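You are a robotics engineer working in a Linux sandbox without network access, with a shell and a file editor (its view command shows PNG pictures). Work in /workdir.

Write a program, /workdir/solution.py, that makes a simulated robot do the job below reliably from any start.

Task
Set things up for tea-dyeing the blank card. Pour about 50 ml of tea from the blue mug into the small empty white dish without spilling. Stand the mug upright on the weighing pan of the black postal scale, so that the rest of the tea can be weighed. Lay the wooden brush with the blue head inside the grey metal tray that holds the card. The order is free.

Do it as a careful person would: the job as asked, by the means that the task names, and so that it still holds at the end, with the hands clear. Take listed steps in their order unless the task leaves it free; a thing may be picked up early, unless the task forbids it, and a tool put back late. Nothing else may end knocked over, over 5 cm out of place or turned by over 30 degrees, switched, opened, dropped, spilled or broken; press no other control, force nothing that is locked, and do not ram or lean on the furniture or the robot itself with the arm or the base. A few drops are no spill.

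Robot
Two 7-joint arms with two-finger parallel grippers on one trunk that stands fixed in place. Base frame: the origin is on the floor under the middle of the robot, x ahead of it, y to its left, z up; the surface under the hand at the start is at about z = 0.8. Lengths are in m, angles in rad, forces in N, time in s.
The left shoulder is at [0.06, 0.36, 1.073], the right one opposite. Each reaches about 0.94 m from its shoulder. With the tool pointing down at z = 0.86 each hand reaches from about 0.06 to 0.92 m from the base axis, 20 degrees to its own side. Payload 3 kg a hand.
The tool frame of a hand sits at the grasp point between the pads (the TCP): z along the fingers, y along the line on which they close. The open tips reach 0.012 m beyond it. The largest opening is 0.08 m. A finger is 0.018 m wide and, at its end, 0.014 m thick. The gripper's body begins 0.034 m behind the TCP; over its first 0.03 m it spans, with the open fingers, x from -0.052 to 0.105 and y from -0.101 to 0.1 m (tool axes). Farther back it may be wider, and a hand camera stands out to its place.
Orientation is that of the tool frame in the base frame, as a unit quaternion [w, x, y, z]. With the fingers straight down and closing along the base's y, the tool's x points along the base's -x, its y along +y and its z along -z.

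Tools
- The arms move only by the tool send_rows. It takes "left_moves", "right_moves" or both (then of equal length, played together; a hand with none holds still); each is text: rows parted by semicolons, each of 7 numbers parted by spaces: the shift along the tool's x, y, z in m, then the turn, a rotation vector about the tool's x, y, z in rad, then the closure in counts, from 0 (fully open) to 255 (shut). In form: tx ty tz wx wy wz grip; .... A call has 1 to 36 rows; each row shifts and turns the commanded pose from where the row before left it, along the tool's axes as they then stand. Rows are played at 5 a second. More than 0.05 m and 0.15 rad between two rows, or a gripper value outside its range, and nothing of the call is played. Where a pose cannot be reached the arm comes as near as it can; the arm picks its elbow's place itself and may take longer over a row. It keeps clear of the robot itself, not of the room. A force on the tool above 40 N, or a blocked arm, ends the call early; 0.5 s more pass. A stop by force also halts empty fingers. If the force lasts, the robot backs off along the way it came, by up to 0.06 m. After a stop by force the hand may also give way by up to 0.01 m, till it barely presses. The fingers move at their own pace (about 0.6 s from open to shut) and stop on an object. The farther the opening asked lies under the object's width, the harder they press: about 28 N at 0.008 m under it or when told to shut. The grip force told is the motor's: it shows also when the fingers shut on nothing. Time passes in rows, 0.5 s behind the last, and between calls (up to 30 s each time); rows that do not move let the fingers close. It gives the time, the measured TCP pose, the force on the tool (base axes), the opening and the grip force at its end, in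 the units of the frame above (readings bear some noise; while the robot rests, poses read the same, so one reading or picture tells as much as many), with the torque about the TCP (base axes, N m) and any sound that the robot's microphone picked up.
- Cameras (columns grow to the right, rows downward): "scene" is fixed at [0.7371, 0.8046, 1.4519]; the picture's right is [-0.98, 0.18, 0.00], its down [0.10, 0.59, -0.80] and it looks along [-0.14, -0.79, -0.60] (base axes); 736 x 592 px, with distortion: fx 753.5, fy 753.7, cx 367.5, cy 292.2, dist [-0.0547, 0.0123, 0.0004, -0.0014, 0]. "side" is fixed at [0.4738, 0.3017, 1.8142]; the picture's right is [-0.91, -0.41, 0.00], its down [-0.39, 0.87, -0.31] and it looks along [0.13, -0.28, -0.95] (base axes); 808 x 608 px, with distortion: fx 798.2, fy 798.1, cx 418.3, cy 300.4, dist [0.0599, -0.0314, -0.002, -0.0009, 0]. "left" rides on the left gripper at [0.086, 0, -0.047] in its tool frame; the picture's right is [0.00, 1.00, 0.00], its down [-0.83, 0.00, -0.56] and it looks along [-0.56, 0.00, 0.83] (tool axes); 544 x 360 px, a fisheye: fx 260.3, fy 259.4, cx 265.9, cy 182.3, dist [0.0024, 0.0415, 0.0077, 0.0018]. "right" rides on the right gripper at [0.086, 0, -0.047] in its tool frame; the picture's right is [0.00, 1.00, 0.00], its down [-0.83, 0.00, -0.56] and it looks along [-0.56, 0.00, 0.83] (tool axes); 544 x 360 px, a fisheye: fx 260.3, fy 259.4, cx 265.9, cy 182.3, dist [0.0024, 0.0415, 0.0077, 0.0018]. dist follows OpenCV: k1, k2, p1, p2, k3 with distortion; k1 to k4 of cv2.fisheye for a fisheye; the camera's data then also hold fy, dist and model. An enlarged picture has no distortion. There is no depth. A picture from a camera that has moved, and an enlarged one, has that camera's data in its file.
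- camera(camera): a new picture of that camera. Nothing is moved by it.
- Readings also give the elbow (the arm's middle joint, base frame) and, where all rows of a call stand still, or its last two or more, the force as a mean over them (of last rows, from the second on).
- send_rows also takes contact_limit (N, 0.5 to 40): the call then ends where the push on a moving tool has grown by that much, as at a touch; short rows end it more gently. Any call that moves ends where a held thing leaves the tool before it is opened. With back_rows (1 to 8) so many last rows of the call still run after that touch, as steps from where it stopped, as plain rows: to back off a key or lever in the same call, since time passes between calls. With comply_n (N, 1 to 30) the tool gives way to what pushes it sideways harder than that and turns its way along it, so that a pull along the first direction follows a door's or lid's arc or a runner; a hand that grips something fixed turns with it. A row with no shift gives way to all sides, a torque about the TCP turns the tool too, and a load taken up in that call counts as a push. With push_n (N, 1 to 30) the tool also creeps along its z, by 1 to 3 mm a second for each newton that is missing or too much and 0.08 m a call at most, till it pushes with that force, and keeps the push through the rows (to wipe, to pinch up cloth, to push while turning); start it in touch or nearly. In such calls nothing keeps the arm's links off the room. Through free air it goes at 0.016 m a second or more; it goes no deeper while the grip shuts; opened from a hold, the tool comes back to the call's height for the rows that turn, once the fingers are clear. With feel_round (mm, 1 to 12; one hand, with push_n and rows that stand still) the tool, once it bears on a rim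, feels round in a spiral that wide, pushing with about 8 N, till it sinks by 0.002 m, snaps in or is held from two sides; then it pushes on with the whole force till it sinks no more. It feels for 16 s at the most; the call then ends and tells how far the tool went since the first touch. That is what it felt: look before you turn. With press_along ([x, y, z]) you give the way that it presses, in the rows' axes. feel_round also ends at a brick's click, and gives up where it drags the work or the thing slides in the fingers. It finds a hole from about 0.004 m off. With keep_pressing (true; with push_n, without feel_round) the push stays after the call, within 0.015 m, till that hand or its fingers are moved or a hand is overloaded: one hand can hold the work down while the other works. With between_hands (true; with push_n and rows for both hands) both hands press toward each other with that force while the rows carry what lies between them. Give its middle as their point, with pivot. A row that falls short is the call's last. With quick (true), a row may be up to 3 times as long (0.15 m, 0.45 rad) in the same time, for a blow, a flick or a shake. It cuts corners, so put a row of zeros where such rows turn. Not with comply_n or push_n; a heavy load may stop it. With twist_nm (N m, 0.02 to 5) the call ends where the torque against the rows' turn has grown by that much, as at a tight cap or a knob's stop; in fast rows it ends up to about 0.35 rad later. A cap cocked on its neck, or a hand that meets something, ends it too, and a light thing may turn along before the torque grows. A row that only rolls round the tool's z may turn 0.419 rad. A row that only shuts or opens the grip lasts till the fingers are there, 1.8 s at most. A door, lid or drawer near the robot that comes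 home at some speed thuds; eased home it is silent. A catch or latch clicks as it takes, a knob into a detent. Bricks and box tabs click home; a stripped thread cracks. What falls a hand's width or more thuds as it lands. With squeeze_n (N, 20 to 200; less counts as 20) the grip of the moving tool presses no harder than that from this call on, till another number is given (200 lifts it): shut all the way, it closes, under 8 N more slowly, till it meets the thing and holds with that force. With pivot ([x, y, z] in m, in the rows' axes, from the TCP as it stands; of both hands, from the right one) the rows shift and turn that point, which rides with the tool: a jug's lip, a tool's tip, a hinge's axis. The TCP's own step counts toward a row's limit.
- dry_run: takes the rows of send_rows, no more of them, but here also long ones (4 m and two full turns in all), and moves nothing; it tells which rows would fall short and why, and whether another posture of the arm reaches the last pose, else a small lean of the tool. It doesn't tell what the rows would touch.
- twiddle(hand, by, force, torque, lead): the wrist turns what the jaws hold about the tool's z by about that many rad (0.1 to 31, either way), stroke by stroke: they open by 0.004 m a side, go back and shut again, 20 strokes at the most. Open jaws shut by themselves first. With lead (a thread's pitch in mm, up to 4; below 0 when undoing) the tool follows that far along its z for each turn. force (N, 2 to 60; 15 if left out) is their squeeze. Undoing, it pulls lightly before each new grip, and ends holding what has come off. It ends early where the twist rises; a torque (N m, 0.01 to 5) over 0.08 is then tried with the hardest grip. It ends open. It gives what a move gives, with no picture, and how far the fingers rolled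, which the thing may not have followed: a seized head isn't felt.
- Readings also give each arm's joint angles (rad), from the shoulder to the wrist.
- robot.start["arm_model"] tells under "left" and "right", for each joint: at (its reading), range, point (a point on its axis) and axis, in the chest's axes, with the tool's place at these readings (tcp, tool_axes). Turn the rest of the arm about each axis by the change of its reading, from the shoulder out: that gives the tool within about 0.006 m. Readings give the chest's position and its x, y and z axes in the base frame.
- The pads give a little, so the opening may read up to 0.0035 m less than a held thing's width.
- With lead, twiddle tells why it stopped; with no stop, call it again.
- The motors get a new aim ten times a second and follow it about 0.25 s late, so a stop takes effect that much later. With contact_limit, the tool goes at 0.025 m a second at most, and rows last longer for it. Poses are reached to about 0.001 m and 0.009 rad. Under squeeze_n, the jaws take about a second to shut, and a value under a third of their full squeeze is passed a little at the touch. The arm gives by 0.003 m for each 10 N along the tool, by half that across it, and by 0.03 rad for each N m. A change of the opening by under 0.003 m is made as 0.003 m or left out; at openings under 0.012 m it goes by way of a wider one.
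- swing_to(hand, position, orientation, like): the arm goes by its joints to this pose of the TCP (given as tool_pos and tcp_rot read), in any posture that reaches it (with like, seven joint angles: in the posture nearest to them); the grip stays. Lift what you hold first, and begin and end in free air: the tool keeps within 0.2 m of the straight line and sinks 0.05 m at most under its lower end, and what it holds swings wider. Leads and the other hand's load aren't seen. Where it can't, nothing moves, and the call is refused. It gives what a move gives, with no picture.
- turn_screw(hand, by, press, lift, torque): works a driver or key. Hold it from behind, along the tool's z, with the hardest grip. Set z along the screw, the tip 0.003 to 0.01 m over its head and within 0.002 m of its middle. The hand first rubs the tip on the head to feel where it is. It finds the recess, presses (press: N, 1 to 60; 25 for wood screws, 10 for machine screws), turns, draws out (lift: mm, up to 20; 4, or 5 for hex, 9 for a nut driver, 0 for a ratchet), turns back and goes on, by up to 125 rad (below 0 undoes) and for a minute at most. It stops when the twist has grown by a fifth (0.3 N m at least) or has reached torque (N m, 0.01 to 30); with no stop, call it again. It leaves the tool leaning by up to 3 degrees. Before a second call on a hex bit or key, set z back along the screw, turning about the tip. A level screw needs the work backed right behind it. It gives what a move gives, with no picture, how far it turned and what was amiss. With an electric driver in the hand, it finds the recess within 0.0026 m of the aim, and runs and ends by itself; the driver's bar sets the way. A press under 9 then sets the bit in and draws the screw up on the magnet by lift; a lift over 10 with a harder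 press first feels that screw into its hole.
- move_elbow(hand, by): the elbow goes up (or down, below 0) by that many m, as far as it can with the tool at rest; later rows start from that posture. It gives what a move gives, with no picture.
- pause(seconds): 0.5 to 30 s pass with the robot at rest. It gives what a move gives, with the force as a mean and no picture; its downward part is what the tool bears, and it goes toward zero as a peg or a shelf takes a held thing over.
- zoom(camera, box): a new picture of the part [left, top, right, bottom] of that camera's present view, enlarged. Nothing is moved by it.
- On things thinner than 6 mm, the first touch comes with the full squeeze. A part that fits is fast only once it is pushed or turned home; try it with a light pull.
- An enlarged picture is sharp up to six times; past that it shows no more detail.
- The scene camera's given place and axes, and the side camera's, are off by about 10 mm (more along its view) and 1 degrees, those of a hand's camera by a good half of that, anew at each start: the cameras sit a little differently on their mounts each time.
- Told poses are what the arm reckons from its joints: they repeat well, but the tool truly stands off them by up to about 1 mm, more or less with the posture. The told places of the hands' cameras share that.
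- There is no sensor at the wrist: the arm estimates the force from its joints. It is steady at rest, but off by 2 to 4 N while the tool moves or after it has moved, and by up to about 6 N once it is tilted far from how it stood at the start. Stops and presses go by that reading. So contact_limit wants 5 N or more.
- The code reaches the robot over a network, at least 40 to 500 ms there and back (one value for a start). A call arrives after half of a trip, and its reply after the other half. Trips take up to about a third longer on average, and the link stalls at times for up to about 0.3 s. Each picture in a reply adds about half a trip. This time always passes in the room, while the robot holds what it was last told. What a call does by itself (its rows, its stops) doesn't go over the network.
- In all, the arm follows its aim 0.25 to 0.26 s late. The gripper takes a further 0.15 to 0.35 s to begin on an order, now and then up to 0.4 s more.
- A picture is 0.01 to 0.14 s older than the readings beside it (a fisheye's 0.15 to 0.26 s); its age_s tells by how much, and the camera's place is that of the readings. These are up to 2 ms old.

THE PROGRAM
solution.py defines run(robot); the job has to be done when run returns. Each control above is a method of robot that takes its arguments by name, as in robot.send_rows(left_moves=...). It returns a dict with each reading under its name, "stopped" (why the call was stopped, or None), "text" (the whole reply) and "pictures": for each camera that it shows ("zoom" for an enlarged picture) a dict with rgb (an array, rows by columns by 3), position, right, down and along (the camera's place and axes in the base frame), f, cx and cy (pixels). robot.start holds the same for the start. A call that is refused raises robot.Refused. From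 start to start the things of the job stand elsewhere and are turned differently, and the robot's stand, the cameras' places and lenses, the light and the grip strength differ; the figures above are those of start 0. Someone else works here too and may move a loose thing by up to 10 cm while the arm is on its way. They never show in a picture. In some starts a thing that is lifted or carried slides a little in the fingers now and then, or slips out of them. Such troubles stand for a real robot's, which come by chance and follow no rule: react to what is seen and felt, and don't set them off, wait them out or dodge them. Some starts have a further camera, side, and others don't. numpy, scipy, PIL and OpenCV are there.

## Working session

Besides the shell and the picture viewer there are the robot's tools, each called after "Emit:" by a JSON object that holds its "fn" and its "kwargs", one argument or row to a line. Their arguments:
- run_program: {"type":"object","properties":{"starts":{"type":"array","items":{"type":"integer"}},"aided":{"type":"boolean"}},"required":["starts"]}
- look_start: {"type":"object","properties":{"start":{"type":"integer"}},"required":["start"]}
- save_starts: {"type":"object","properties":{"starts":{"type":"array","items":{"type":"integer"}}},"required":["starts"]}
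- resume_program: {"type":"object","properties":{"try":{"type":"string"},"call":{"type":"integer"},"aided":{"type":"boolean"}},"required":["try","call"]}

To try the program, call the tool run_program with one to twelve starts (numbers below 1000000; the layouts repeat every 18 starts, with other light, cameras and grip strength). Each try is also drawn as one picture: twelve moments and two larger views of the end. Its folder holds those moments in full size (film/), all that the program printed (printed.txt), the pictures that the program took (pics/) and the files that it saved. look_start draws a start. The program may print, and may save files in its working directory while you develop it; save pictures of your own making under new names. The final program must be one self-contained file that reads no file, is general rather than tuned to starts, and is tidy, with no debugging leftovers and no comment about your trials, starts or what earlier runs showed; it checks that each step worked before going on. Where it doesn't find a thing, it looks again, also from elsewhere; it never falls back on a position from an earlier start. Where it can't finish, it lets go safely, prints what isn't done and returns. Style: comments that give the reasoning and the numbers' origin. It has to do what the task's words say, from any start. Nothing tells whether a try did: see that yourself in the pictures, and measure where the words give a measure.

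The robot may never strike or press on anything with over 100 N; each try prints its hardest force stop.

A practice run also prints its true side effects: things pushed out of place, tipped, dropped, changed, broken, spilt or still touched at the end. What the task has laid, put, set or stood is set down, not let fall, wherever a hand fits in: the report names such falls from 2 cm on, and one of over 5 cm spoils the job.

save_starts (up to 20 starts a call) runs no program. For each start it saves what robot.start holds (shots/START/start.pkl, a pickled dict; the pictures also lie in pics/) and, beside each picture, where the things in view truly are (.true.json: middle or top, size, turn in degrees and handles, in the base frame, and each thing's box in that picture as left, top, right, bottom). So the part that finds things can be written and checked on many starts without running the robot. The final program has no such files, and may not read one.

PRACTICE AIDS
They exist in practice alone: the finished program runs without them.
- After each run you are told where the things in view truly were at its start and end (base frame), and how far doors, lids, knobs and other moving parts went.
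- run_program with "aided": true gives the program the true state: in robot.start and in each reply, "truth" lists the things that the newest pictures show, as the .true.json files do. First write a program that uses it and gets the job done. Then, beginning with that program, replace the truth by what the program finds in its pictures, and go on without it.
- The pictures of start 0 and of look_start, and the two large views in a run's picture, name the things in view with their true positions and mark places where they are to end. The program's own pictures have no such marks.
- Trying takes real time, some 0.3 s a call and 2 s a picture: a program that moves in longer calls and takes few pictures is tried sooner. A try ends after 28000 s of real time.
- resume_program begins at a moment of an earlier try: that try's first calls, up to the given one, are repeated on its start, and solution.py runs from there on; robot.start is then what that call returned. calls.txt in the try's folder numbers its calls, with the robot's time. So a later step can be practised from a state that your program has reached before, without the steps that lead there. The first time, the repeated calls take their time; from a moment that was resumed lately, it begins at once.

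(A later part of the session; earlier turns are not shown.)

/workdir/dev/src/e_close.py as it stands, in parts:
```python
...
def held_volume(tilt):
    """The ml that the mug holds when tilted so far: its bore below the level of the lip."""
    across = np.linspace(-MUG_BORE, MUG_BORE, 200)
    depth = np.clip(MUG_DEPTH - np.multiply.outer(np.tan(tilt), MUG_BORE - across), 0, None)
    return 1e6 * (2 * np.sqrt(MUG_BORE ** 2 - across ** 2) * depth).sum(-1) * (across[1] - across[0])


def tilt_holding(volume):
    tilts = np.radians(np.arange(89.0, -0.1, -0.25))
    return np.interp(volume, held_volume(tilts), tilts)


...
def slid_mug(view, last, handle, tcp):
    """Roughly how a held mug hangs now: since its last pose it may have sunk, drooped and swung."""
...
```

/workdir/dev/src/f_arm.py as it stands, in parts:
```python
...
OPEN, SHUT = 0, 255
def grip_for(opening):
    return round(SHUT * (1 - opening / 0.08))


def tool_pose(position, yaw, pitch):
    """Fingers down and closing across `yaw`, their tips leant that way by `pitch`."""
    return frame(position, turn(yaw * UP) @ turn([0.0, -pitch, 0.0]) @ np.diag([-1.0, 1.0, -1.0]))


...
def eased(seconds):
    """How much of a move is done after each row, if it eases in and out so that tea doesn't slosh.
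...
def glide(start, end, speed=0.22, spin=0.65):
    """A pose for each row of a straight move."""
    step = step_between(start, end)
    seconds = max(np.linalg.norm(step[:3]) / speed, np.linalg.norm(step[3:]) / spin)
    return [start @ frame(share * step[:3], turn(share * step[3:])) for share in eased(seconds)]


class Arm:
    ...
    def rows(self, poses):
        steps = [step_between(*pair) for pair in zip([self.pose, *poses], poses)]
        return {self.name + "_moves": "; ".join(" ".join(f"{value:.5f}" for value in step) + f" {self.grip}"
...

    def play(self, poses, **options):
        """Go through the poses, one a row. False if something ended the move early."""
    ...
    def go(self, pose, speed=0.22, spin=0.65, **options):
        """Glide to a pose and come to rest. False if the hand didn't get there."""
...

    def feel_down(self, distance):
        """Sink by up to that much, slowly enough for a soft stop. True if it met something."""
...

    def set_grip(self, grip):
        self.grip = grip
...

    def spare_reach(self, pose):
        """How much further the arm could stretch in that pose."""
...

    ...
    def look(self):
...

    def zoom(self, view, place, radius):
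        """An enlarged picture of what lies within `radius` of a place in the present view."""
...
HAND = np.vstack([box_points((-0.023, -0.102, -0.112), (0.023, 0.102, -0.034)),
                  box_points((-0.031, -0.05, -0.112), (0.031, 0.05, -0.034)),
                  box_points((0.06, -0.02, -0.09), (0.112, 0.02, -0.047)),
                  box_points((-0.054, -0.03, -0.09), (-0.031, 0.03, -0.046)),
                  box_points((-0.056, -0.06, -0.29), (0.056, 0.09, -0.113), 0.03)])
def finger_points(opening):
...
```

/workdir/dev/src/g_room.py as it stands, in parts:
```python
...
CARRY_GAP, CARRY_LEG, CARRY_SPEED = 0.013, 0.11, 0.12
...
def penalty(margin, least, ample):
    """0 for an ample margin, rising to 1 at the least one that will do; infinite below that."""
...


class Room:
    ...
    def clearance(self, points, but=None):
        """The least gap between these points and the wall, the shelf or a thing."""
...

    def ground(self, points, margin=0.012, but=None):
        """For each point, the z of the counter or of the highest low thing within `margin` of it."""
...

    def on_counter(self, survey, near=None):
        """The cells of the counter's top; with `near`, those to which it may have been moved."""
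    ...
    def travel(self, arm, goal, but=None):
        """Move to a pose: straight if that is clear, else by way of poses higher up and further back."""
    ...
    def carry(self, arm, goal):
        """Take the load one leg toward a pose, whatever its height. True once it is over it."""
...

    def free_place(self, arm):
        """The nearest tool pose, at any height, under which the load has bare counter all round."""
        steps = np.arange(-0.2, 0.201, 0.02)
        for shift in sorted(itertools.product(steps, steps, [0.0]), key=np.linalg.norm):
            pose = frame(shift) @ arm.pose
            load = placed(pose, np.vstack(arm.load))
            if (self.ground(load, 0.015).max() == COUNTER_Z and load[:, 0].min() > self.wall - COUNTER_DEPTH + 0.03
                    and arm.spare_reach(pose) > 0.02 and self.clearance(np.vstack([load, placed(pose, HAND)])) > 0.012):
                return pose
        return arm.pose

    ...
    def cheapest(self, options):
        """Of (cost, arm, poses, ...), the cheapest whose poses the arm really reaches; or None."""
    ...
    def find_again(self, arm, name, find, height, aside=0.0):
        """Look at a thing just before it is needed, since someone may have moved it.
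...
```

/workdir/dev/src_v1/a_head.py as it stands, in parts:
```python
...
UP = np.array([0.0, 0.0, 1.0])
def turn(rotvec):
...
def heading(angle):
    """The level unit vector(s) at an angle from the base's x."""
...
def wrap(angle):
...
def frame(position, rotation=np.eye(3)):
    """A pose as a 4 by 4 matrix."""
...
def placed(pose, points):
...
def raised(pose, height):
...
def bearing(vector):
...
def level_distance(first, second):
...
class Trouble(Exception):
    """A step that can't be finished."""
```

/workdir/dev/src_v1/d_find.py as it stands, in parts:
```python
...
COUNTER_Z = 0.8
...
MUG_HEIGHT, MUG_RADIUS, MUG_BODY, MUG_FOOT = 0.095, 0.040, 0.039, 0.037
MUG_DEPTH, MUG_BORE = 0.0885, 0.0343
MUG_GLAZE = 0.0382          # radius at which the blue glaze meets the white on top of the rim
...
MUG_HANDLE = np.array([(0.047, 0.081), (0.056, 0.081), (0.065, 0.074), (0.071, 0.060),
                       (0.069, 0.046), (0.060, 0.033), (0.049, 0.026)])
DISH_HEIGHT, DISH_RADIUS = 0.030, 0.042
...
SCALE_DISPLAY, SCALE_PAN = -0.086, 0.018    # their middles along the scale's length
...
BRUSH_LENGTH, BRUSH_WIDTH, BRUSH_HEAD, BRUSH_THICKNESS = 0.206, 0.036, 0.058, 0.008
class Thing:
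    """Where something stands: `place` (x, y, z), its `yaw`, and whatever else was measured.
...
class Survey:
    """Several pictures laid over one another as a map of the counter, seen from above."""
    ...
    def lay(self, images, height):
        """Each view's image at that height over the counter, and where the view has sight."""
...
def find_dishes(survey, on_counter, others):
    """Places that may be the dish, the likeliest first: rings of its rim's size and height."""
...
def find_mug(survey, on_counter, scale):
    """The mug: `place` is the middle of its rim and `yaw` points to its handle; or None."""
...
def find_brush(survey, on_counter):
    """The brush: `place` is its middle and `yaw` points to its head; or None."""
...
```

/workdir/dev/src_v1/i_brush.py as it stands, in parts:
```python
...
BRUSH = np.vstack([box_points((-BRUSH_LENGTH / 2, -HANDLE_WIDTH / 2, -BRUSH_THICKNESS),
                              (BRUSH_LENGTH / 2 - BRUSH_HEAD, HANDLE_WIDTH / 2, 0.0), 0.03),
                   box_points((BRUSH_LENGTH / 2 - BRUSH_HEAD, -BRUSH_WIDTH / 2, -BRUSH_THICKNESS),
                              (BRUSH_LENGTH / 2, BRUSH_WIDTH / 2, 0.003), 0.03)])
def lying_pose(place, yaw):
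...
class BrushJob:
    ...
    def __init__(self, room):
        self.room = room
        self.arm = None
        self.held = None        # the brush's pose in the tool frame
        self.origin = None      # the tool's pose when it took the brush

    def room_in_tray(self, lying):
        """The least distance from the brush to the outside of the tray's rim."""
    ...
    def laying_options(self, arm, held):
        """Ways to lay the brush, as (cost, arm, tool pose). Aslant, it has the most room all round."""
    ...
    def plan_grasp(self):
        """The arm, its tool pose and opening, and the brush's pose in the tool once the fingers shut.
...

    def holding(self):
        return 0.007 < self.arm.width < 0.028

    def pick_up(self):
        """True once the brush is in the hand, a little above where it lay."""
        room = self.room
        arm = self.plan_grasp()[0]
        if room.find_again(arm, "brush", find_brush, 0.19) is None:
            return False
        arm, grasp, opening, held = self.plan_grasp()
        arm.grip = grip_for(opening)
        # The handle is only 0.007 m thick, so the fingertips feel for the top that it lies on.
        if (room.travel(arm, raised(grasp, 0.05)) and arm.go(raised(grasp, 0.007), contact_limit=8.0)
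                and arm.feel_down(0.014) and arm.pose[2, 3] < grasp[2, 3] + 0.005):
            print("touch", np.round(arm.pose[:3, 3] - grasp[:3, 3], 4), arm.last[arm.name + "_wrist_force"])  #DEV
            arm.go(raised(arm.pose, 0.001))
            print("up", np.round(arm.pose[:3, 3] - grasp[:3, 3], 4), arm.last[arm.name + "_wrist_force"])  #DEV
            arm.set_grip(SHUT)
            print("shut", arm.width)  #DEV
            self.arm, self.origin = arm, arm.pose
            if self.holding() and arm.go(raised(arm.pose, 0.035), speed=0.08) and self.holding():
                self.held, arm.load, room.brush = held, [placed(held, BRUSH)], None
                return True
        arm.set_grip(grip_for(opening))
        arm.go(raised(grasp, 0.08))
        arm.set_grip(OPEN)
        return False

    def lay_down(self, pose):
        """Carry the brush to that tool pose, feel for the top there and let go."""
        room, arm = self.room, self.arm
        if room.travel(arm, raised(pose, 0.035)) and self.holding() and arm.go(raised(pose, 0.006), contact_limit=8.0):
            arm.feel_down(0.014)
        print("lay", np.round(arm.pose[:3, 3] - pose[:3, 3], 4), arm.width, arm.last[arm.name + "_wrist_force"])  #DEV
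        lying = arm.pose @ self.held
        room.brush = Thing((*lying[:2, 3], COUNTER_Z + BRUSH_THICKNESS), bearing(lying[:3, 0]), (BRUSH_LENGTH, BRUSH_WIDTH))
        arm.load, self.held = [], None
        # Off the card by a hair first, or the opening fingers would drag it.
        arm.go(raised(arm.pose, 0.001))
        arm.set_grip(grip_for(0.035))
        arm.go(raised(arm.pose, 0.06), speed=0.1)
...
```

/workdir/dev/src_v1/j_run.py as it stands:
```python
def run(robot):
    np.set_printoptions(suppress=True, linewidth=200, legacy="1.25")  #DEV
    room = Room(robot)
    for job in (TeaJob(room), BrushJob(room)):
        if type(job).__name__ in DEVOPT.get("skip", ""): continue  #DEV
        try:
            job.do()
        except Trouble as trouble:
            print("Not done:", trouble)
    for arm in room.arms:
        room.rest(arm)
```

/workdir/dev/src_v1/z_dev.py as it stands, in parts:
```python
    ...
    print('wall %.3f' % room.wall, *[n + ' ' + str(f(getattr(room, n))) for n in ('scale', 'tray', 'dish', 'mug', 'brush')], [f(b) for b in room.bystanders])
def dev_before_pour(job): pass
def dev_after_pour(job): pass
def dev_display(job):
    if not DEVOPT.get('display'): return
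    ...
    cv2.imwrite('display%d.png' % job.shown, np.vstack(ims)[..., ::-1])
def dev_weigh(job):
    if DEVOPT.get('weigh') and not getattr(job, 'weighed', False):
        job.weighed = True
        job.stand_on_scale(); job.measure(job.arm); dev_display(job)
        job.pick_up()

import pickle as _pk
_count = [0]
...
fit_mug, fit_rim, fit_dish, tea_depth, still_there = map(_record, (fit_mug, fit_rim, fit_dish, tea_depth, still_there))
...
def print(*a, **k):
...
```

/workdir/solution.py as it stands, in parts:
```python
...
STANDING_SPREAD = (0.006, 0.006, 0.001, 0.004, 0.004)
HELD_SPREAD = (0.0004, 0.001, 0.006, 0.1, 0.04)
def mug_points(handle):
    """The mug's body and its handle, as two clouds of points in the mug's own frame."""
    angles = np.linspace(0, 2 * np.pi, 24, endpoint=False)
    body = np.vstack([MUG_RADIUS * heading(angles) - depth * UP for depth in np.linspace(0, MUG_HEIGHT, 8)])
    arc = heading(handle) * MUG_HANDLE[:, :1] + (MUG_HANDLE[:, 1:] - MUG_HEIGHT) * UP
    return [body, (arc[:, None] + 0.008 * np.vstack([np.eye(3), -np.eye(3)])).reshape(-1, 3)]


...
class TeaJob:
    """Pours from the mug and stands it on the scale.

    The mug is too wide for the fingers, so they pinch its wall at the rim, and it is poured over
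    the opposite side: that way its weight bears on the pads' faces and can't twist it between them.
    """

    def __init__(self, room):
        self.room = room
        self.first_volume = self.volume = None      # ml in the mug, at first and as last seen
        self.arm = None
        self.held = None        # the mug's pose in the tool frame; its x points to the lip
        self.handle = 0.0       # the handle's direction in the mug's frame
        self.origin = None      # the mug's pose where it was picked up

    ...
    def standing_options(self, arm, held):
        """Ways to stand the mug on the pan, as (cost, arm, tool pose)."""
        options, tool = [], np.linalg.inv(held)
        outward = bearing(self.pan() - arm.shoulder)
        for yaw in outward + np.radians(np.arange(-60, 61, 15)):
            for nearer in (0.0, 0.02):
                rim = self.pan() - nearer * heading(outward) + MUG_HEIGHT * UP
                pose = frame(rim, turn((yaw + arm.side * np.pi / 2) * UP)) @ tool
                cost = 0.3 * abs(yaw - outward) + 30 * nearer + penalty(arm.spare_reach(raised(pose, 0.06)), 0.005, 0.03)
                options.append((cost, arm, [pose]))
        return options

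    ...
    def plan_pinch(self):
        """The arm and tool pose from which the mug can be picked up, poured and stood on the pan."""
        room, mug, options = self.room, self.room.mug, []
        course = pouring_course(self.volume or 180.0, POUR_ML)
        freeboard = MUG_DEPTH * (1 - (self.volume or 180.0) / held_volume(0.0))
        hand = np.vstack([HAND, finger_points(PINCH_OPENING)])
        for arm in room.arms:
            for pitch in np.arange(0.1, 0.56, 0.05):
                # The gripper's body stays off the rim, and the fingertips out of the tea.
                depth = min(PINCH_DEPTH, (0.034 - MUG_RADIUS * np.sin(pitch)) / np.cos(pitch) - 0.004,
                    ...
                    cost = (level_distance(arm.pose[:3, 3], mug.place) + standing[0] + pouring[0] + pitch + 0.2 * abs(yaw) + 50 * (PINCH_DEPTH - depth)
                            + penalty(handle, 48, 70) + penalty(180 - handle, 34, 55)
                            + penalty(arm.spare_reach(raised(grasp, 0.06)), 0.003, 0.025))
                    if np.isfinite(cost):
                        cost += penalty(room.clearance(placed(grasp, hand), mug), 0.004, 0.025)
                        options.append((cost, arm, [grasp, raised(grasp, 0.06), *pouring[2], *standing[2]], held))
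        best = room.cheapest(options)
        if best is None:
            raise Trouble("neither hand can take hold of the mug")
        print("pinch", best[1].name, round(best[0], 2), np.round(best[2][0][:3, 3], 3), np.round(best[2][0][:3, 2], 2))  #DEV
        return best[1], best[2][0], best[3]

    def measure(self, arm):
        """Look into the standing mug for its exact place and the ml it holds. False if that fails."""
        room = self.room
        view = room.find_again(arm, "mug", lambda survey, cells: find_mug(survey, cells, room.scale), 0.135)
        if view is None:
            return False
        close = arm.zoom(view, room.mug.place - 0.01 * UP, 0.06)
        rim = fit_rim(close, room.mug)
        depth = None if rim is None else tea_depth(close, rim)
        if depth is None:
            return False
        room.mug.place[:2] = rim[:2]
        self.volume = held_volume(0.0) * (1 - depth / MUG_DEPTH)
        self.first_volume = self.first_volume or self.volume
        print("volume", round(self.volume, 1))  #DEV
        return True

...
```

View /workdir/dev/m.png

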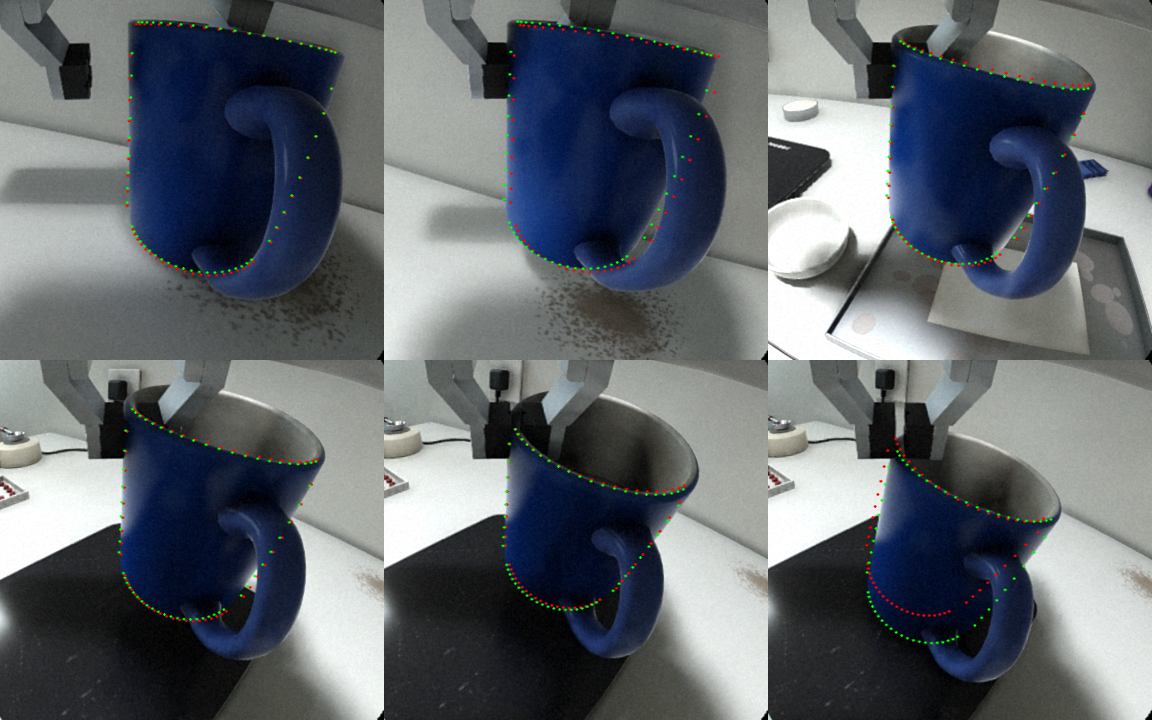

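```bash
cd /workdir/dev; cat > src/h_mug.py <<'E'
# ------------------------------------------------------------------ the tea and the mug

POUR_ML = 50.0
POUR_SHORT_ML = 12.0        # if more than this is missing, the mug is poured from again
PINCH_OPENING = 0.033       # leaves 0.014 m to either side of the mug's wall
PINCH_DEPTH = 0.016         # deeper, and the tea would run against the gripper's body
# A tilt is counted in ml: how much less the mug holds, tilted so far, than is in it.
# A trickle creeps down the mug's wall, so the stream is started and cut off within a few rows.
POUR_ONSET = np.array([-30.0, -22.0, -8.0, 9.0, 22.0, 28.0])
POUR_CUTOFF = np.array([8.0, 28.0, 52.0, 72.0, 84.0, 88.0])
POUR_STEP = 3.6             # a row; 18 ml a second make a stream that lands within the dish
POUR_LAG = 24.0             # what then stands above the lip, and stays in the mug when it tips back
POUR_LEAD = 0.011           # of the lip past the dish's middle, since the stream clings and falls short


def mug_points(handle):
    """The mug's body and its handle, as two clouds of points in the mug's own frame."""
    angles = np.linspace(0, 2 * np.pi, 24, endpoint=False)
    body = np.vstack([MUG_RADIUS * heading(angles) - depth * UP for depth in np.linspace(0, MUG_HEIGHT, 8)])
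    arc = heading(handle) * MUG_HANDLE[:, :1] + (MUG_HANDLE[:, 1:] - MUG_HEIGHT) * UP
    return [body, (arc[:, None] + 0.008 * np.vstack([np.eye(3), -np.eye(3)])).reshape(-1, 3)]


def pouring_tilts(volume, amount):
    """The tilt for each row of a pour, from just short of the first drop back to there."""
    most = amount + POUR_LAG
    steady = np.linspace(POUR_ONSET[-1], most, round((most - POUR_ONSET[-1]) / POUR_STEP) + 1)
    return tilt_holding(volume - np.r_[POUR_ONSET[:-1], steady, most - POUR_CUTOFF])


class Pour:
    """The mug's poses in a pour toward `azimuth`: it tips over its foot from beside the dish."""

    def __init__(self, room, azimuth, tilts):
        self.dish, self.azimuth, self.tilts = room.dish.place, azimuth, tilts
        foot = self.dish + (POUR_LEAD - MUG_HEIGHT * np.sin(tilts[0]) - MUG_BODY) * heading(azimuth)
        self.ground = room.ground(foot, MUG_RADIUS + 0.015, room.dish)

    def mug(self, tilt):
        lead = POUR_LEAD - MUG_HEIGHT * max(np.sin(self.tilts[0]) - np.sin(tilt), 0.0)
        rise = MUG_HEIGHT * np.cos(tilt)
        # As low as it goes: the wall 0.007 m over the dish's rim, the foot 0.01 m over the ground.
        over_dish = self.dish[2] + 0.007 + min(rise, (DISH_RADIUS + lead) / max(np.tan(tilt), 1e-6))
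        lip = (*(self.dish + lead * heading(self.azimuth))[:2], max(over_dish, self.ground + 0.01 + rise))
        return frame(lip, turn(self.azimuth * UP) @ turn([0.0, tilt, 0.0])) @ frame([-MUG_BODY, 0.0, 0.0])

    def tools(self, tilts, held):
        return [self.mug(tilt) @ np.linalg.inv(held) for tilt in tilts]

    def tipping(self, first, last, held):
        return self.tools(first + (last - first) * eased(abs(last - first) / 0.45), held)


class TeaJob:
    """Pours from the mug and stands it on the scale.

    The mug is too wide for the fingers, so they pinch its wall at the rim, and it is poured over
    the opposite side: that way its weight bears on the pads' faces and can't twist it between them.
    """

    def __init__(self, room):
        self.room = room
        self.volume = None      # ml in the mug, as last seen
        self.poured = 0.0       # ml that have gone into the dish
        self.tipped = False     # whether the mug has been poured from since it was last looked into
        self.arm = None
        self.held = None        # the mug's pose in the tool frame; its x points to the lip
        self.handle = 0.0       # the handle's direction in the mug's frame

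    def missing(self):
        """The ml that are still to be poured."""
        return POUR_ML - self.poured if self.poured < POUR_ML - POUR_SHORT_ML else 0.0

    def pan(self):
        return self.room.scale.place + SCALE_PAN * heading(self.room.scale.yaw)

    def standing_options(self, arm, held):
        """Ways to stand the mug on the pan, as (cost, arm, tool pose)."""
        options, tool = [], np.linalg.inv(held)
        outward = bearing(self.pan() - arm.shoulder)
        for yaw in outward + np.radians(np.arange(-60, 61, 15)):
            for nearer in (0.0, 0.02):
                rim = self.pan() - nearer * heading(outward) + MUG_HEIGHT * UP
                pose = frame(rim, turn((yaw + arm.side * np.pi / 2) * UP)) @ tool
                cost = 0.3 * abs(yaw - outward) + 30 * nearer + penalty(arm.spare_reach(raised(pose, 0.06)), 0.005, 0.03)
                options.append((cost, arm, [pose]))
        return options

    def pouring_options(self, arm, held, volume):
        """Ways to pour, as (cost, arm, tool poses, Pour). Across the arm the wrist turns most freely."""
        room, options = self.room, []
        tilts = pouring_tilts(volume, self.missing())
        outward = bearing(room.dish.place - arm.shoulder)
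        for swing in np.radians([0, -15, 15, -30, 30, -50, 50]):
            pour = Pour(room, outward + swing + arm.side * np.pi / 2, tilts)
            poses = pour.tools([0.0, tilts[0], tilts.max()], held)
            cost = abs(swing) + penalty(min(map(arm.spare_reach, poses)), 0.01, 0.04)
            cost += penalty(min(room.clearance(placed(pose, HAND), room.mug) for pose in poses), 0.003, 0.015)
            options.append((cost, arm, poses, pour))
        return options

    def plan_pinch(self):
        """The arm and tool pose from which the mug can be picked up, poured and stood on the pan."""
        room, mug, options = self.room, self.room.mug, []
        volume = self.volume or held_volume(0.0) / 2
        freeboard = MUG_DEPTH * (1 - volume / held_volume(0.0))
        hand = np.vstack([HAND, finger_points(PINCH_OPENING)])
        for arm, pitch in itertools.product(room.arms, np.arange(0.1, 0.56, 0.05)):
            # The gripper's body stays off the rim, and the fingertips out of the tea.
            depth = min(PINCH_DEPTH, (0.034 - MUG_RADIUS * np.sin(pitch)) / np.cos(pitch) - 0.004,
                        max(freeboard - 0.017, 0.010))
            pinch = tool_pose([-MUG_GLAZE, 0.0, -depth], -arm.side * np.pi / 2, pitch)
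            held = np.linalg.inv(pinch)
            uses = [self.pouring_options(arm, held, volume)] if self.missing() else []
            uses = [min(ways, key=lambda one: one[0]) for ways in uses + [self.standing_options(arm, held)]]
            for yaw in np.radians(np.arange(-80, 81, 5)):
                lip = yaw + arm.side * np.pi / 2
                grasp = frame(mug.place, turn(lip * UP)) @ pinch
                # The handle must be off both the stream and the fingers.
                handle = abs(np.degrees(wrap(mug.yaw - lip)))
                cost = (sum(use[0] for use in uses) + level_distance(arm.pose[:3, 3], mug.place)
                        + pitch + 0.2 * abs(yaw) + 50 * (PINCH_DEPTH - depth)
                        + penalty(handle, 48, 70) + penalty(180 - handle, 34, 55)
                        + penalty(arm.spare_reach(raised(grasp, 0.06)), 0.003, 0.025))
                if np.isfinite(cost):
                    cost += penalty(room.clearance(placed(grasp, hand), mug), 0.004, 0.025)
                    options.append((cost, arm, [grasp, raised(grasp, 0.06), *(pose for use in uses for pose in use[2])], held))
        best = room.cheapest(options)
        if best is None:
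            raise Trouble("neither hand can take hold of the mug")
        print("pinch", best[1].name, round(best[0], 2), np.round(best[2][0][:3, 3], 3), np.round(best[2][0][:3, 2], 2))  #DEV
        return best[1], best[2][0], best[3]

    def measure(self):
        """Look into the standing mug for its exact place and the ml it holds. False if that fails."""
        room = self.room
        arm = self.arm or self.plan_pinch()[0]
        view = room.find_again(arm, "mug", lambda survey, cells: find_mug(survey, cells, room.scale), 0.135)
        if view is None:
            self.arm = None
            return False
        close = arm.zoom(view, room.mug.place - 0.01 * UP, 0.06)
        rim = fit_rim(close, room.mug)
        depth = None if rim is None else tea_depth(close, rim)
        if depth is None:
            return False
        room.mug.place[:2] = rim[:2]
        volume = held_volume(0.0) * (1 - depth / MUG_DEPTH)
        if self.tipped:
            self.poured += self.volume - volume
        elif self.volume is not None and volume < self.volume - POUR_SHORT_ML:
            print(f"About {self.volume - volume:.0f} ml of tea were spilt.")
        self.volume, self.tipped = volume, False
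        print("volume", round(self.volume, 1), "poured", round(self.poured, 1))  #DEV
        return True

    def pinch(self):
        """Take hold of the standing mug. False, with the hand clear again, if it isn't where it was."""
        room, mug = self.room, self.room.mug
        arm, grasp, held = self.plan_pinch()
        standing = grasp @ held
        self.arm, self.handle = arm, wrap(mug.yaw - bearing(standing[:3, 0]))

        def in_place():
            seen, found = fit_mug(arm.look(), standing, self.handle, arm.pose[:3, 3], STANDING_SPREAD)
            return found > 0.5 and level_distance(seen[:3, 3], standing[:3, 3]) < 0.006

        arm.grip = grip_for(PINCH_OPENING)
        if room.travel(arm, raised(grasp, 0.045)) and in_place() and arm.go(grasp, contact_limit=8.0) and in_place():
            arm.set_grip(SHUT)
            print("pinched", arm.width)  #DEV
            # The wall is 0.004 m thick, and the flat pads bridge its curve.
            if 0.002 < arm.width < 0.010:
                room.mug = None
                self.hold(standing)
                arm.pitch = np.arccos(-grasp[2, 2])
                return True
        self.withdraw(raised(grasp, 0.065))
        return False

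    def hold(self, mug):
        self.held = np.linalg.inv(self.arm.pose) @ mug
        self.arm.load = [placed(self.held, points) for points in mug_points(self.handle)]

    def withdraw(self, pose):
        self.arm.set_grip(grip_for(PINCH_OPENING))
        self.arm.go(pose, speed=0.1)
        self.arm.set_grip(OPEN)

    def in_fingers(self):
        return self.arm.width > 0.002

    def hangs_well(self, view, depth):
        """Measure how the mug hangs now; whether the TCP is still that deep under its rim."""
        if not self.in_fingers():
            return False
        tcp = self.arm.pose[:3, 3]
        guess = slid_mug(view, self.arm.pose @ self.held, self.handle, tcp)
        seen, found = fit_mug(view, guess, self.handle, tcp, HELD_SPREAD)
        if found < 0.5:
            return False
        self.hold(seen)
        print('  held', self.arm.last["t"], np.round(np.linalg.inv(self.held)[:3, 3] * 1000, 1), np.round(np.degrees(seen[2, :2]), 1), self.arm.width)  #DEV
        return -np.linalg.inv(self.held)[2, 3] > depth

    def bring(self, mug, depth):
        """Carry the mug to over that pose. Gives the picture from there, or None if the hold gets bad."""
        for _ in range(8):
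            arrived = self.room.carry(self.arm, mug @ np.linalg.inv(self.held))
            view = self.arm.look()
            if not self.hangs_well(view, depth):
                return None
            if arrived:
                return view
        return None

    def find_dish(self, survey, cells):
        for dish in find_dishes(survey, cells, [])[:2]:
            dish.place, found = fit_dish(self.arm.zoom(survey.views[0], dish.place, 0.06), dish)
            if found.sum() > 60:
                return dish
        return None

    def pour(self):
        """Pour what is missing. False, with nothing poured, if the mug needs a new grip first."""
        room, arm = self.room, self.arm
        # Down to this depth the whole pads bear on the wall, and a further slide is harmless.
        depth = 0.007
        for _ in range(3):
            best = room.cheapest(self.pouring_options(arm, self.held, self.volume))
            view = best and self.bring(best[3].mug(0.0), depth)
            if view is None:
                return False
            middle, found = fit_dish(view, room.dish)
            if found.sum() < 30 or found.mean() < 0.55:
                room.find_again(arm, "dish", self.find_dish, 0.15, arm.side * 0.08)
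                continue
            room.dish.place = middle
            pour = Pour(room, best[3].azimuth, best[3].tilts)
            ready = pour.tilts[0]
            poses = pour.tipping(0.0, ready, self.held)
            firm = arm.play(glide(arm.pose, poses[0], 0.06) + poses + poses[-1:]) and self.hangs_well(arm.look(), depth - 0.003)
            if firm:
                poses = pour.tools(pour.tilts, self.held)
                print("pour", arm.last["t"], np.round(np.degrees([ready, pour.tilts.max()]), 1))  #DEV
                arm.play(glide(arm.pose, poses[0], 0.06, 0.3) + poses[1:])
                self.tipped = True
            if self.in_fingers():
                arm.play(pour.tipping(np.arccos((arm.pose @ self.held)[2, 2]), 0.0, self.held))
            return firm
        return False

    def take_to_scale(self):
        """Carry the mug to over the pan. False if it needs a new grip first."""
        room, arm = self.room, self.arm
        for attempt in range(3):
            best = room.cheapest(self.standing_options(arm, self.held))
            view = best and self.bring(best[2][0] @ self.held, 0.002)
            if view is None:
                return False
            if still_there(view, room.scale) or attempt == 2:
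                return True
            room.find_again(arm, "scale", find_scale, 0.25, arm.side * 0.07)

    def put_aside(self):
        """Stand the mug on the nearest bare spot of the counter."""
        room, arm = self.room, self.arm
        mug = arm.pose @ self.held
        upright = frame(mug[:3, 3], turn(bearing(mug[:3, 0]) * UP))
        goal = room.free_place(arm, upright @ np.linalg.inv(self.held))
        for _ in range(6):
            if not self.in_fingers() or room.carry(arm, goal):
                break
        self.set_down()

    def set_down(self):
        """Lower the mug till its weight is borne, and let go."""
        room, arm = self.room, self.arm
        if self.in_fingers():
            arm.feel_down(0.05)
        mug = arm.pose @ self.held
        print("set", np.round(mug[:3, 3], 4), arm.last[arm.name + "_wrist_force"], arm.width)  #DEV
        arm.load, self.held = [], None
        self.withdraw(raised(arm.pose, 0.06))
        top = room.ground(mug[:3, 3], 0.0) + MUG_HEIGHT
        room.mug = Thing((*mug[:2, 3], top), bearing(mug[:3, 0]) + self.handle, radius=MUG_RADIUS)

    def let_go(self):
        if self.held is not None:
            self.put_aside()

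    def do(self):
        room = self.room
        room.survey("mug", "dish", "scale")
        for _ in range(12):
            if not self.measure():
                continue
            # The pan is as wide as the scale, so this leaves the mug's foot 0.01 m from its edge.
            if not self.missing() and level_distance(room.mug.place, self.pan()) < 0.035:
                dev_display(self)  #DEV
                return
            if not self.pinch():
                continue
            arm = self.arm
            arm.go(raised(arm.pose, CARRY_GAP), speed=0.04)
            if self.hangs_well(arm.look(), 0.007) and (not self.missing() or self.pour()) and self.take_to_scale():
                self.set_down()
            else:
                self.put_aside()
        raise Trouble(f"{self.poured:.0f} ml of tea are poured" if self.missing() else "the mug is not on the scale")


E
python3 - <<'E'
p='src/g_room.py'; s=open(p).read()
s=s.replace('''    def free_place(self, arm):
        """The nearest tool pose, at any height, under which the load has bare counter all round."""''','''    def free_place(self, arm, near):
        """The tool pose nearest to `near` under which the load has bare counter all round."""''')
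s=s.replace("pose = frame(shift) @ arm.pose\n            load","pose = frame(shift) @ near\n            load")
s=s.replace('''> 0.012):
                return pose
        return arm.pose''','''> 0.012):
                return pose
        return near''')
s=s.replace("self.clearance(np.vstack([load, placed(pose, HAND)])) > 0.012","self.clearance(np.vstack([load, placed(pose, HAND)])) > 0.012")
open(p,'w').write(s)

p='src/i_brush.py'; s=open(p).read()
s=s[:s.index('    def holding(self):')]+'''    def holding(self):
        return 0.007 < self.arm.width < 0.028

    def pick_up(self):
        """True once the brush is in the hand, a little above where it lay."""
        room = self.room
        arm = self.plan_grasp()[0]
        if room.find_again(arm, "brush", find_brush, 0.19) is None:
            return False
        arm, grasp, opening, held = self.plan_grasp()
        self.arm, arm.grip = arm, grip_for(opening)
        # The handle is only 0.007 m thick, so the fingertips feel for the top that it lies on.
        if (room.travel(arm, raised(grasp, 0.05)) and arm.go(raised(grasp, 0.007), contact_limit=8.0)
                and arm.feel_down(0.014) and arm.pose[2, 3] < grasp[2, 3] + 0.005):
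            print("touch", np.round(arm.pose[:3, 3] - grasp[:3, 3], 4), arm.last[arm.name + "_wrist_force"])  #DEV
            arm.go(raised(arm.pose, 0.001))
            arm.set_grip(SHUT)
            print("shut", arm.width)  #DEV
            if self.holding() and arm.go(raised(arm.pose, CARRY_GAP), speed=0.05) and self.holding():
                self.held, arm.load, room.brush = held, [placed(held, BRUSH)], None
                arm.pitch = np.arccos(min(-grasp[2, 2], 1.0))
                return True
        arm.set_grip(grip_for(opening))
        arm.go(raised(grasp, 0.08))
        arm.set_grip(OPEN)
        return False

    def bring(self, pose):
        """Carry the brush to over that tool pose. False if it is lost on the way."""
        for _ in range(10):
            if not self.holding() or self.room.carry(self.arm, pose):
                break
        return self.holding()

    def find_tray(self, survey, cells):
        return find_tray(survey, cells, self.room.scale)

    def take_to_tray(self):
        """True once the brush hangs over the tray."""
        room, arm = self.room, self.arm
        for attempt in range(3):
            best = room.cheapest(self.laying_options(arm, self.held))
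            if best is None or not self.bring(best[2][0]):
                return False
            if still_there(arm.look(), room.tray) or attempt == 2:
                return True
            room.find_again(arm, "tray", self.find_tray, 0.27)

    def lay_down(self):
        """Feel for what lies under the brush, and let go."""
        room, arm = self.room, self.arm
        if self.holding():
            arm.feel_down(0.05)
        print("lay", np.round(arm.pose[:3, 3], 4), arm.width, arm.last[arm.name + "_wrist_force"])  #DEV
        lying = arm.pose @ self.held
        room.brush = Thing((*lying[:2, 3], COUNTER_Z + BRUSH_THICKNESS), bearing(lying[:3, 0]), (BRUSH_LENGTH, BRUSH_WIDTH))
        arm.load, self.held = [], None
        # Off the card by a hair first, or the opening fingers would drag it.
        arm.go(raised(arm.pose, 0.001))
        arm.set_grip(grip_for(0.035))
        arm.go(raised(arm.pose, 0.06), speed=0.1)
        arm.set_grip(OPEN)

    def let_go(self):
        if self.held is not None:
            self.bring(self.room.free_place(self.arm, self.arm.pose))
            self.lay_down()

    def in_tray(self):
        """Look whether the brush lies within the tray's rim, which is 0.002 m thick."""
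        room = self.room
        view = room.find_again(self.arm, "tray", self.find_tray, 0.27)
        if view is not None:
            survey = Survey([view])
            room.brush = find_brush(survey, room.on_counter(survey))
        if room.brush is None:
            room.survey("brush", "tray")
        print("laid", np.round(room.brush.place, 4), round(np.degrees(room.brush.yaw)), round(self.room_in_tray(lying_pose(room.brush.place, room.brush.yaw)), 4))  #DEV
        return self.room_in_tray(lying_pose(room.brush.place, room.brush.yaw)) > 0.002

    def do(self):
        room = self.room
        for _ in range(8):
            if room.brush is None or room.tray is None:
                room.survey("brush", "tray")
            if not self.pick_up():
                continue
            if not self.take_to_tray():
                self.let_go()
                continue
            self.lay_down()
            if self.in_tray():
                return
        raise Trouble("the brush is not in the tray")


'''
s=s.replace('''        self.origin = None      # the tool's pose when it took the brush
''','')
open(p,'w').write(s)
p='src/j_run.py'; s=open(p).read()
s=s.replace('''            print("Not done:", trouble)
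''','''            job.let_go()
            print("Not done:", trouble)
''')
open(p,'w').write(s)
p='src/z_dev.py'; s=open(p).read()
s=s[:s.index('def dev_weigh')]+s[s.index('import pickle as _pk'):]
s=s.replace("def dev_before_pour(job): pass\ndef dev_after_pour(job): pass\n","")
open(p,'w').write(s)
E
./build.sh "DEVOPT.update(record=True,display=True)"
```

```text
1550 /workdir/solution.py
```

Emit:
{"fn": "run_program", "kwargs": {
  "starts": [1806,38]
}}

```text
start 1806: the program ran to its end; ended at 864 s after 657 calls; force stops 0; side effects: none; picture: runs/023_start1806/film.png
truly, at the start (base frame, m): mug middle [0.813, -0.008, 0.847], turned -162.0 degrees; dye dish middle [0.53, 0.018, 0.815], turned -90.0 degrees; postal scale pan top [0.578, 0.158, 0.818], turned -90.0 degrees; paste brush middle [0.764, -0.216, 0.806], turned -57.0 degrees; dyeing tray top [0.56, -0.162, 0.802], turned -90.0 degrees; spray bottle trigger middle [0.78, -0.382, 0.98], turned to -0.0 degrees (shut 0.0, open 20.0); postal scale tare button middle [0.474, 0.103, 0.819], slid to -0.0 (shut 0.0, open 0.002); postal scale middle [0.56, 0.158, 0.809], turned -90.0 degrees; sponge middle [0.54, -0.35, 0.816]; spray bottle middle [0.78, -0.412, 0.912], turned -90.0 degrees; dyeing tray middle [0.56, -0.162, 0.807], turned -90.0 degrees; blank dyeing card middle [0.56, -0.162, 0.802], turned -87.0 degrees; wax pellet middle [0.579, 0.401, 0.805], turned -39.0 degrees; wax pellet middle [0.601, 0.404, 0.805], turned 29.0 degrees; wax pellet middle [0.581, 0.423, 0.805], turned -56.0 degrees; wax pellet middle [0.619, 0.406, 0.805], turned 97.0 degrees
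truly, at the end (base frame, m): mug middle [0.717, -0.033, 0.847], turned -126.0 degrees; dye dish middle [0.53, 0.018, 0.815], turned -90.0 degrees; postal scale pan top [0.577, 0.16, 0.818], turned -89.0 degrees; paste brush middle [0.556, -0.163, 0.808], turned 65.0 degrees; dyeing tray top [0.56, -0.162, 0.802], turned -90.0 degrees; bee seal die middle [0.5, 0.51, 0.844], turned -90.0 degrees; sponge middle [0.54, -0.35, 0.816]; stone tile middle [0.51, 0.62, 0.804], turned -90.0 degrees; wax pellet middle [0.597, 0.454, 0.805], turned -22.0 degrees; wax pellet middle [0.597, 0.439, 0.805], turned -5.0 degrees; wax pellet middle [0.599, 0.424, 0.805], turned 12.0 degrees; wax pellet tray middle [0.6, 0.43, 0.806], turned -90.0 degrees; wax pellet middle [0.601, 0.404, 0.805], turned 29.0 degrees; dyeing tray middle [0.56, -0.162, 0.807], turned -90.0 degrees; blank dyeing card middle [0.56, -0.162, 0.802], turned -87.0 degrees; wax pellet middle [0.622, 0.455, 0.805], turned 46.0 degrees
truly, parts that move: spray bottle trigger turns from 0 (shut) to 20 (open) degrees: -0 at the start, -0 to -0 on the way, -0 at the end; postal scale tare button slides from 0 (shut) to 2 (open) mm: -0 at the start, -0 to -0 on the way, -0 at the end; right supply cupboard door turns from 0 (shut) to 108 (open) degrees: 0 at the start, 0 to 0 on the way, 0 at the end
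Not done: 0 ml of tea are poured

start 38: the program ran to its end; ended at 330 s after 169 calls; force stops 0; side effects: none; picture: runs/023_start38/film.png
truly, at the start (base frame, m): mug middle [0.824, 0.059, 0.847], turned -66.0 degrees; dye dish middle [0.629, 0.007, 0.815], turned 94.0 degrees; postal scale pan top [0.615, 0.17, 0.818], turned -90.0 degrees; paste brush middle [0.801, -0.206, 0.806], turned -74.0 degrees; dyeing tray top [0.545, -0.185, 0.802], turned 83.0 degrees; dyeing tray middle [0.545, -0.185, 0.807], turned 83.0 degrees; blank dyeing card middle [0.545, -0.185, 0.802], turned 86.0 degrees; postal scale tare button middle [0.511, 0.115, 0.819], slid to -0.0 (shut 0.0, open 0.002); sponge middle [0.54, -0.4, 0.816]; postal scale middle [0.597, 0.17, 0.809], turned -90.0 degrees; wax pellet middle [0.579, 0.351, 0.805], turned -39.0 degrees; bee seal die middle [0.5, 0.46, 0.844], turned -90.0 degrees; wax pellet middle [0.601, 0.354, 0.805], turned 29.0 degrees; wax pellet middle [0.581, 0.373, 0.805], turned -56.0 degrees; wax pellet middle [0.599, 0.374, 0.805], turned 12.0 degrees; wax pellet middle [0.619, 0.356, 0.805], turned 97.0 degrees
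truly, at the end (base frame, m): mug middle [0.627, 0.155, 0.865], turned -47.0 degrees; dye dish middle [0.629, 0.007, 0.815], turned 94.0 degrees; postal scale pan top [0.615, 0.17, 0.818], turned -90.0 degrees; paste brush middle [0.538, -0.183, 0.808], turned 57.0 degrees; dyeing tray top [0.545, -0.185, 0.802], turned 83.0 degrees; bee seal die middle [0.5, 0.46, 0.844], turned -90.0 degrees; sponge middle [0.54, -0.4, 0.816]; stone tile middle [0.51, 0.57, 0.804], turned -90.0 degrees; dyeing tray middle [0.545, -0.185, 0.807], turned 83.0 degrees; blank dyeing card middle [0.545, -0.185, 0.802], turned 86.0 degrees; wax pellet middle [0.584, 0.407, 0.805], turned -90.0 degrees; wax pellet middle [0.583, 0.392, 0.805], turned -73.0 degrees; wax pellet middle [0.581, 0.373, 0.805], turned -56.0 degrees; wax pellet middle [0.597, 0.404, 0.805], turned -22.0 degrees; wax pellet middle [0.579, 0.351, 0.805], turned -39.0 degrees; wax pellet middle [0.597, 0.389, 0.805], turned -5.0 degrees
truly, parts that move: postal scale tare button slides from 0 (shut) to 2 (open) mm: -0 at the start, -0 to -0 on the way, -0 at the end; spray bottle trigger turns from 0 (shut) to 20 (open) degrees: -0 at the start, -0 to -0 on the way, -0 at the end; right supply cupboard door turns from 0 (shut) to 108 (open) degrees: 0 at the start, 0 to 0 on the way, 0 at the end
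```

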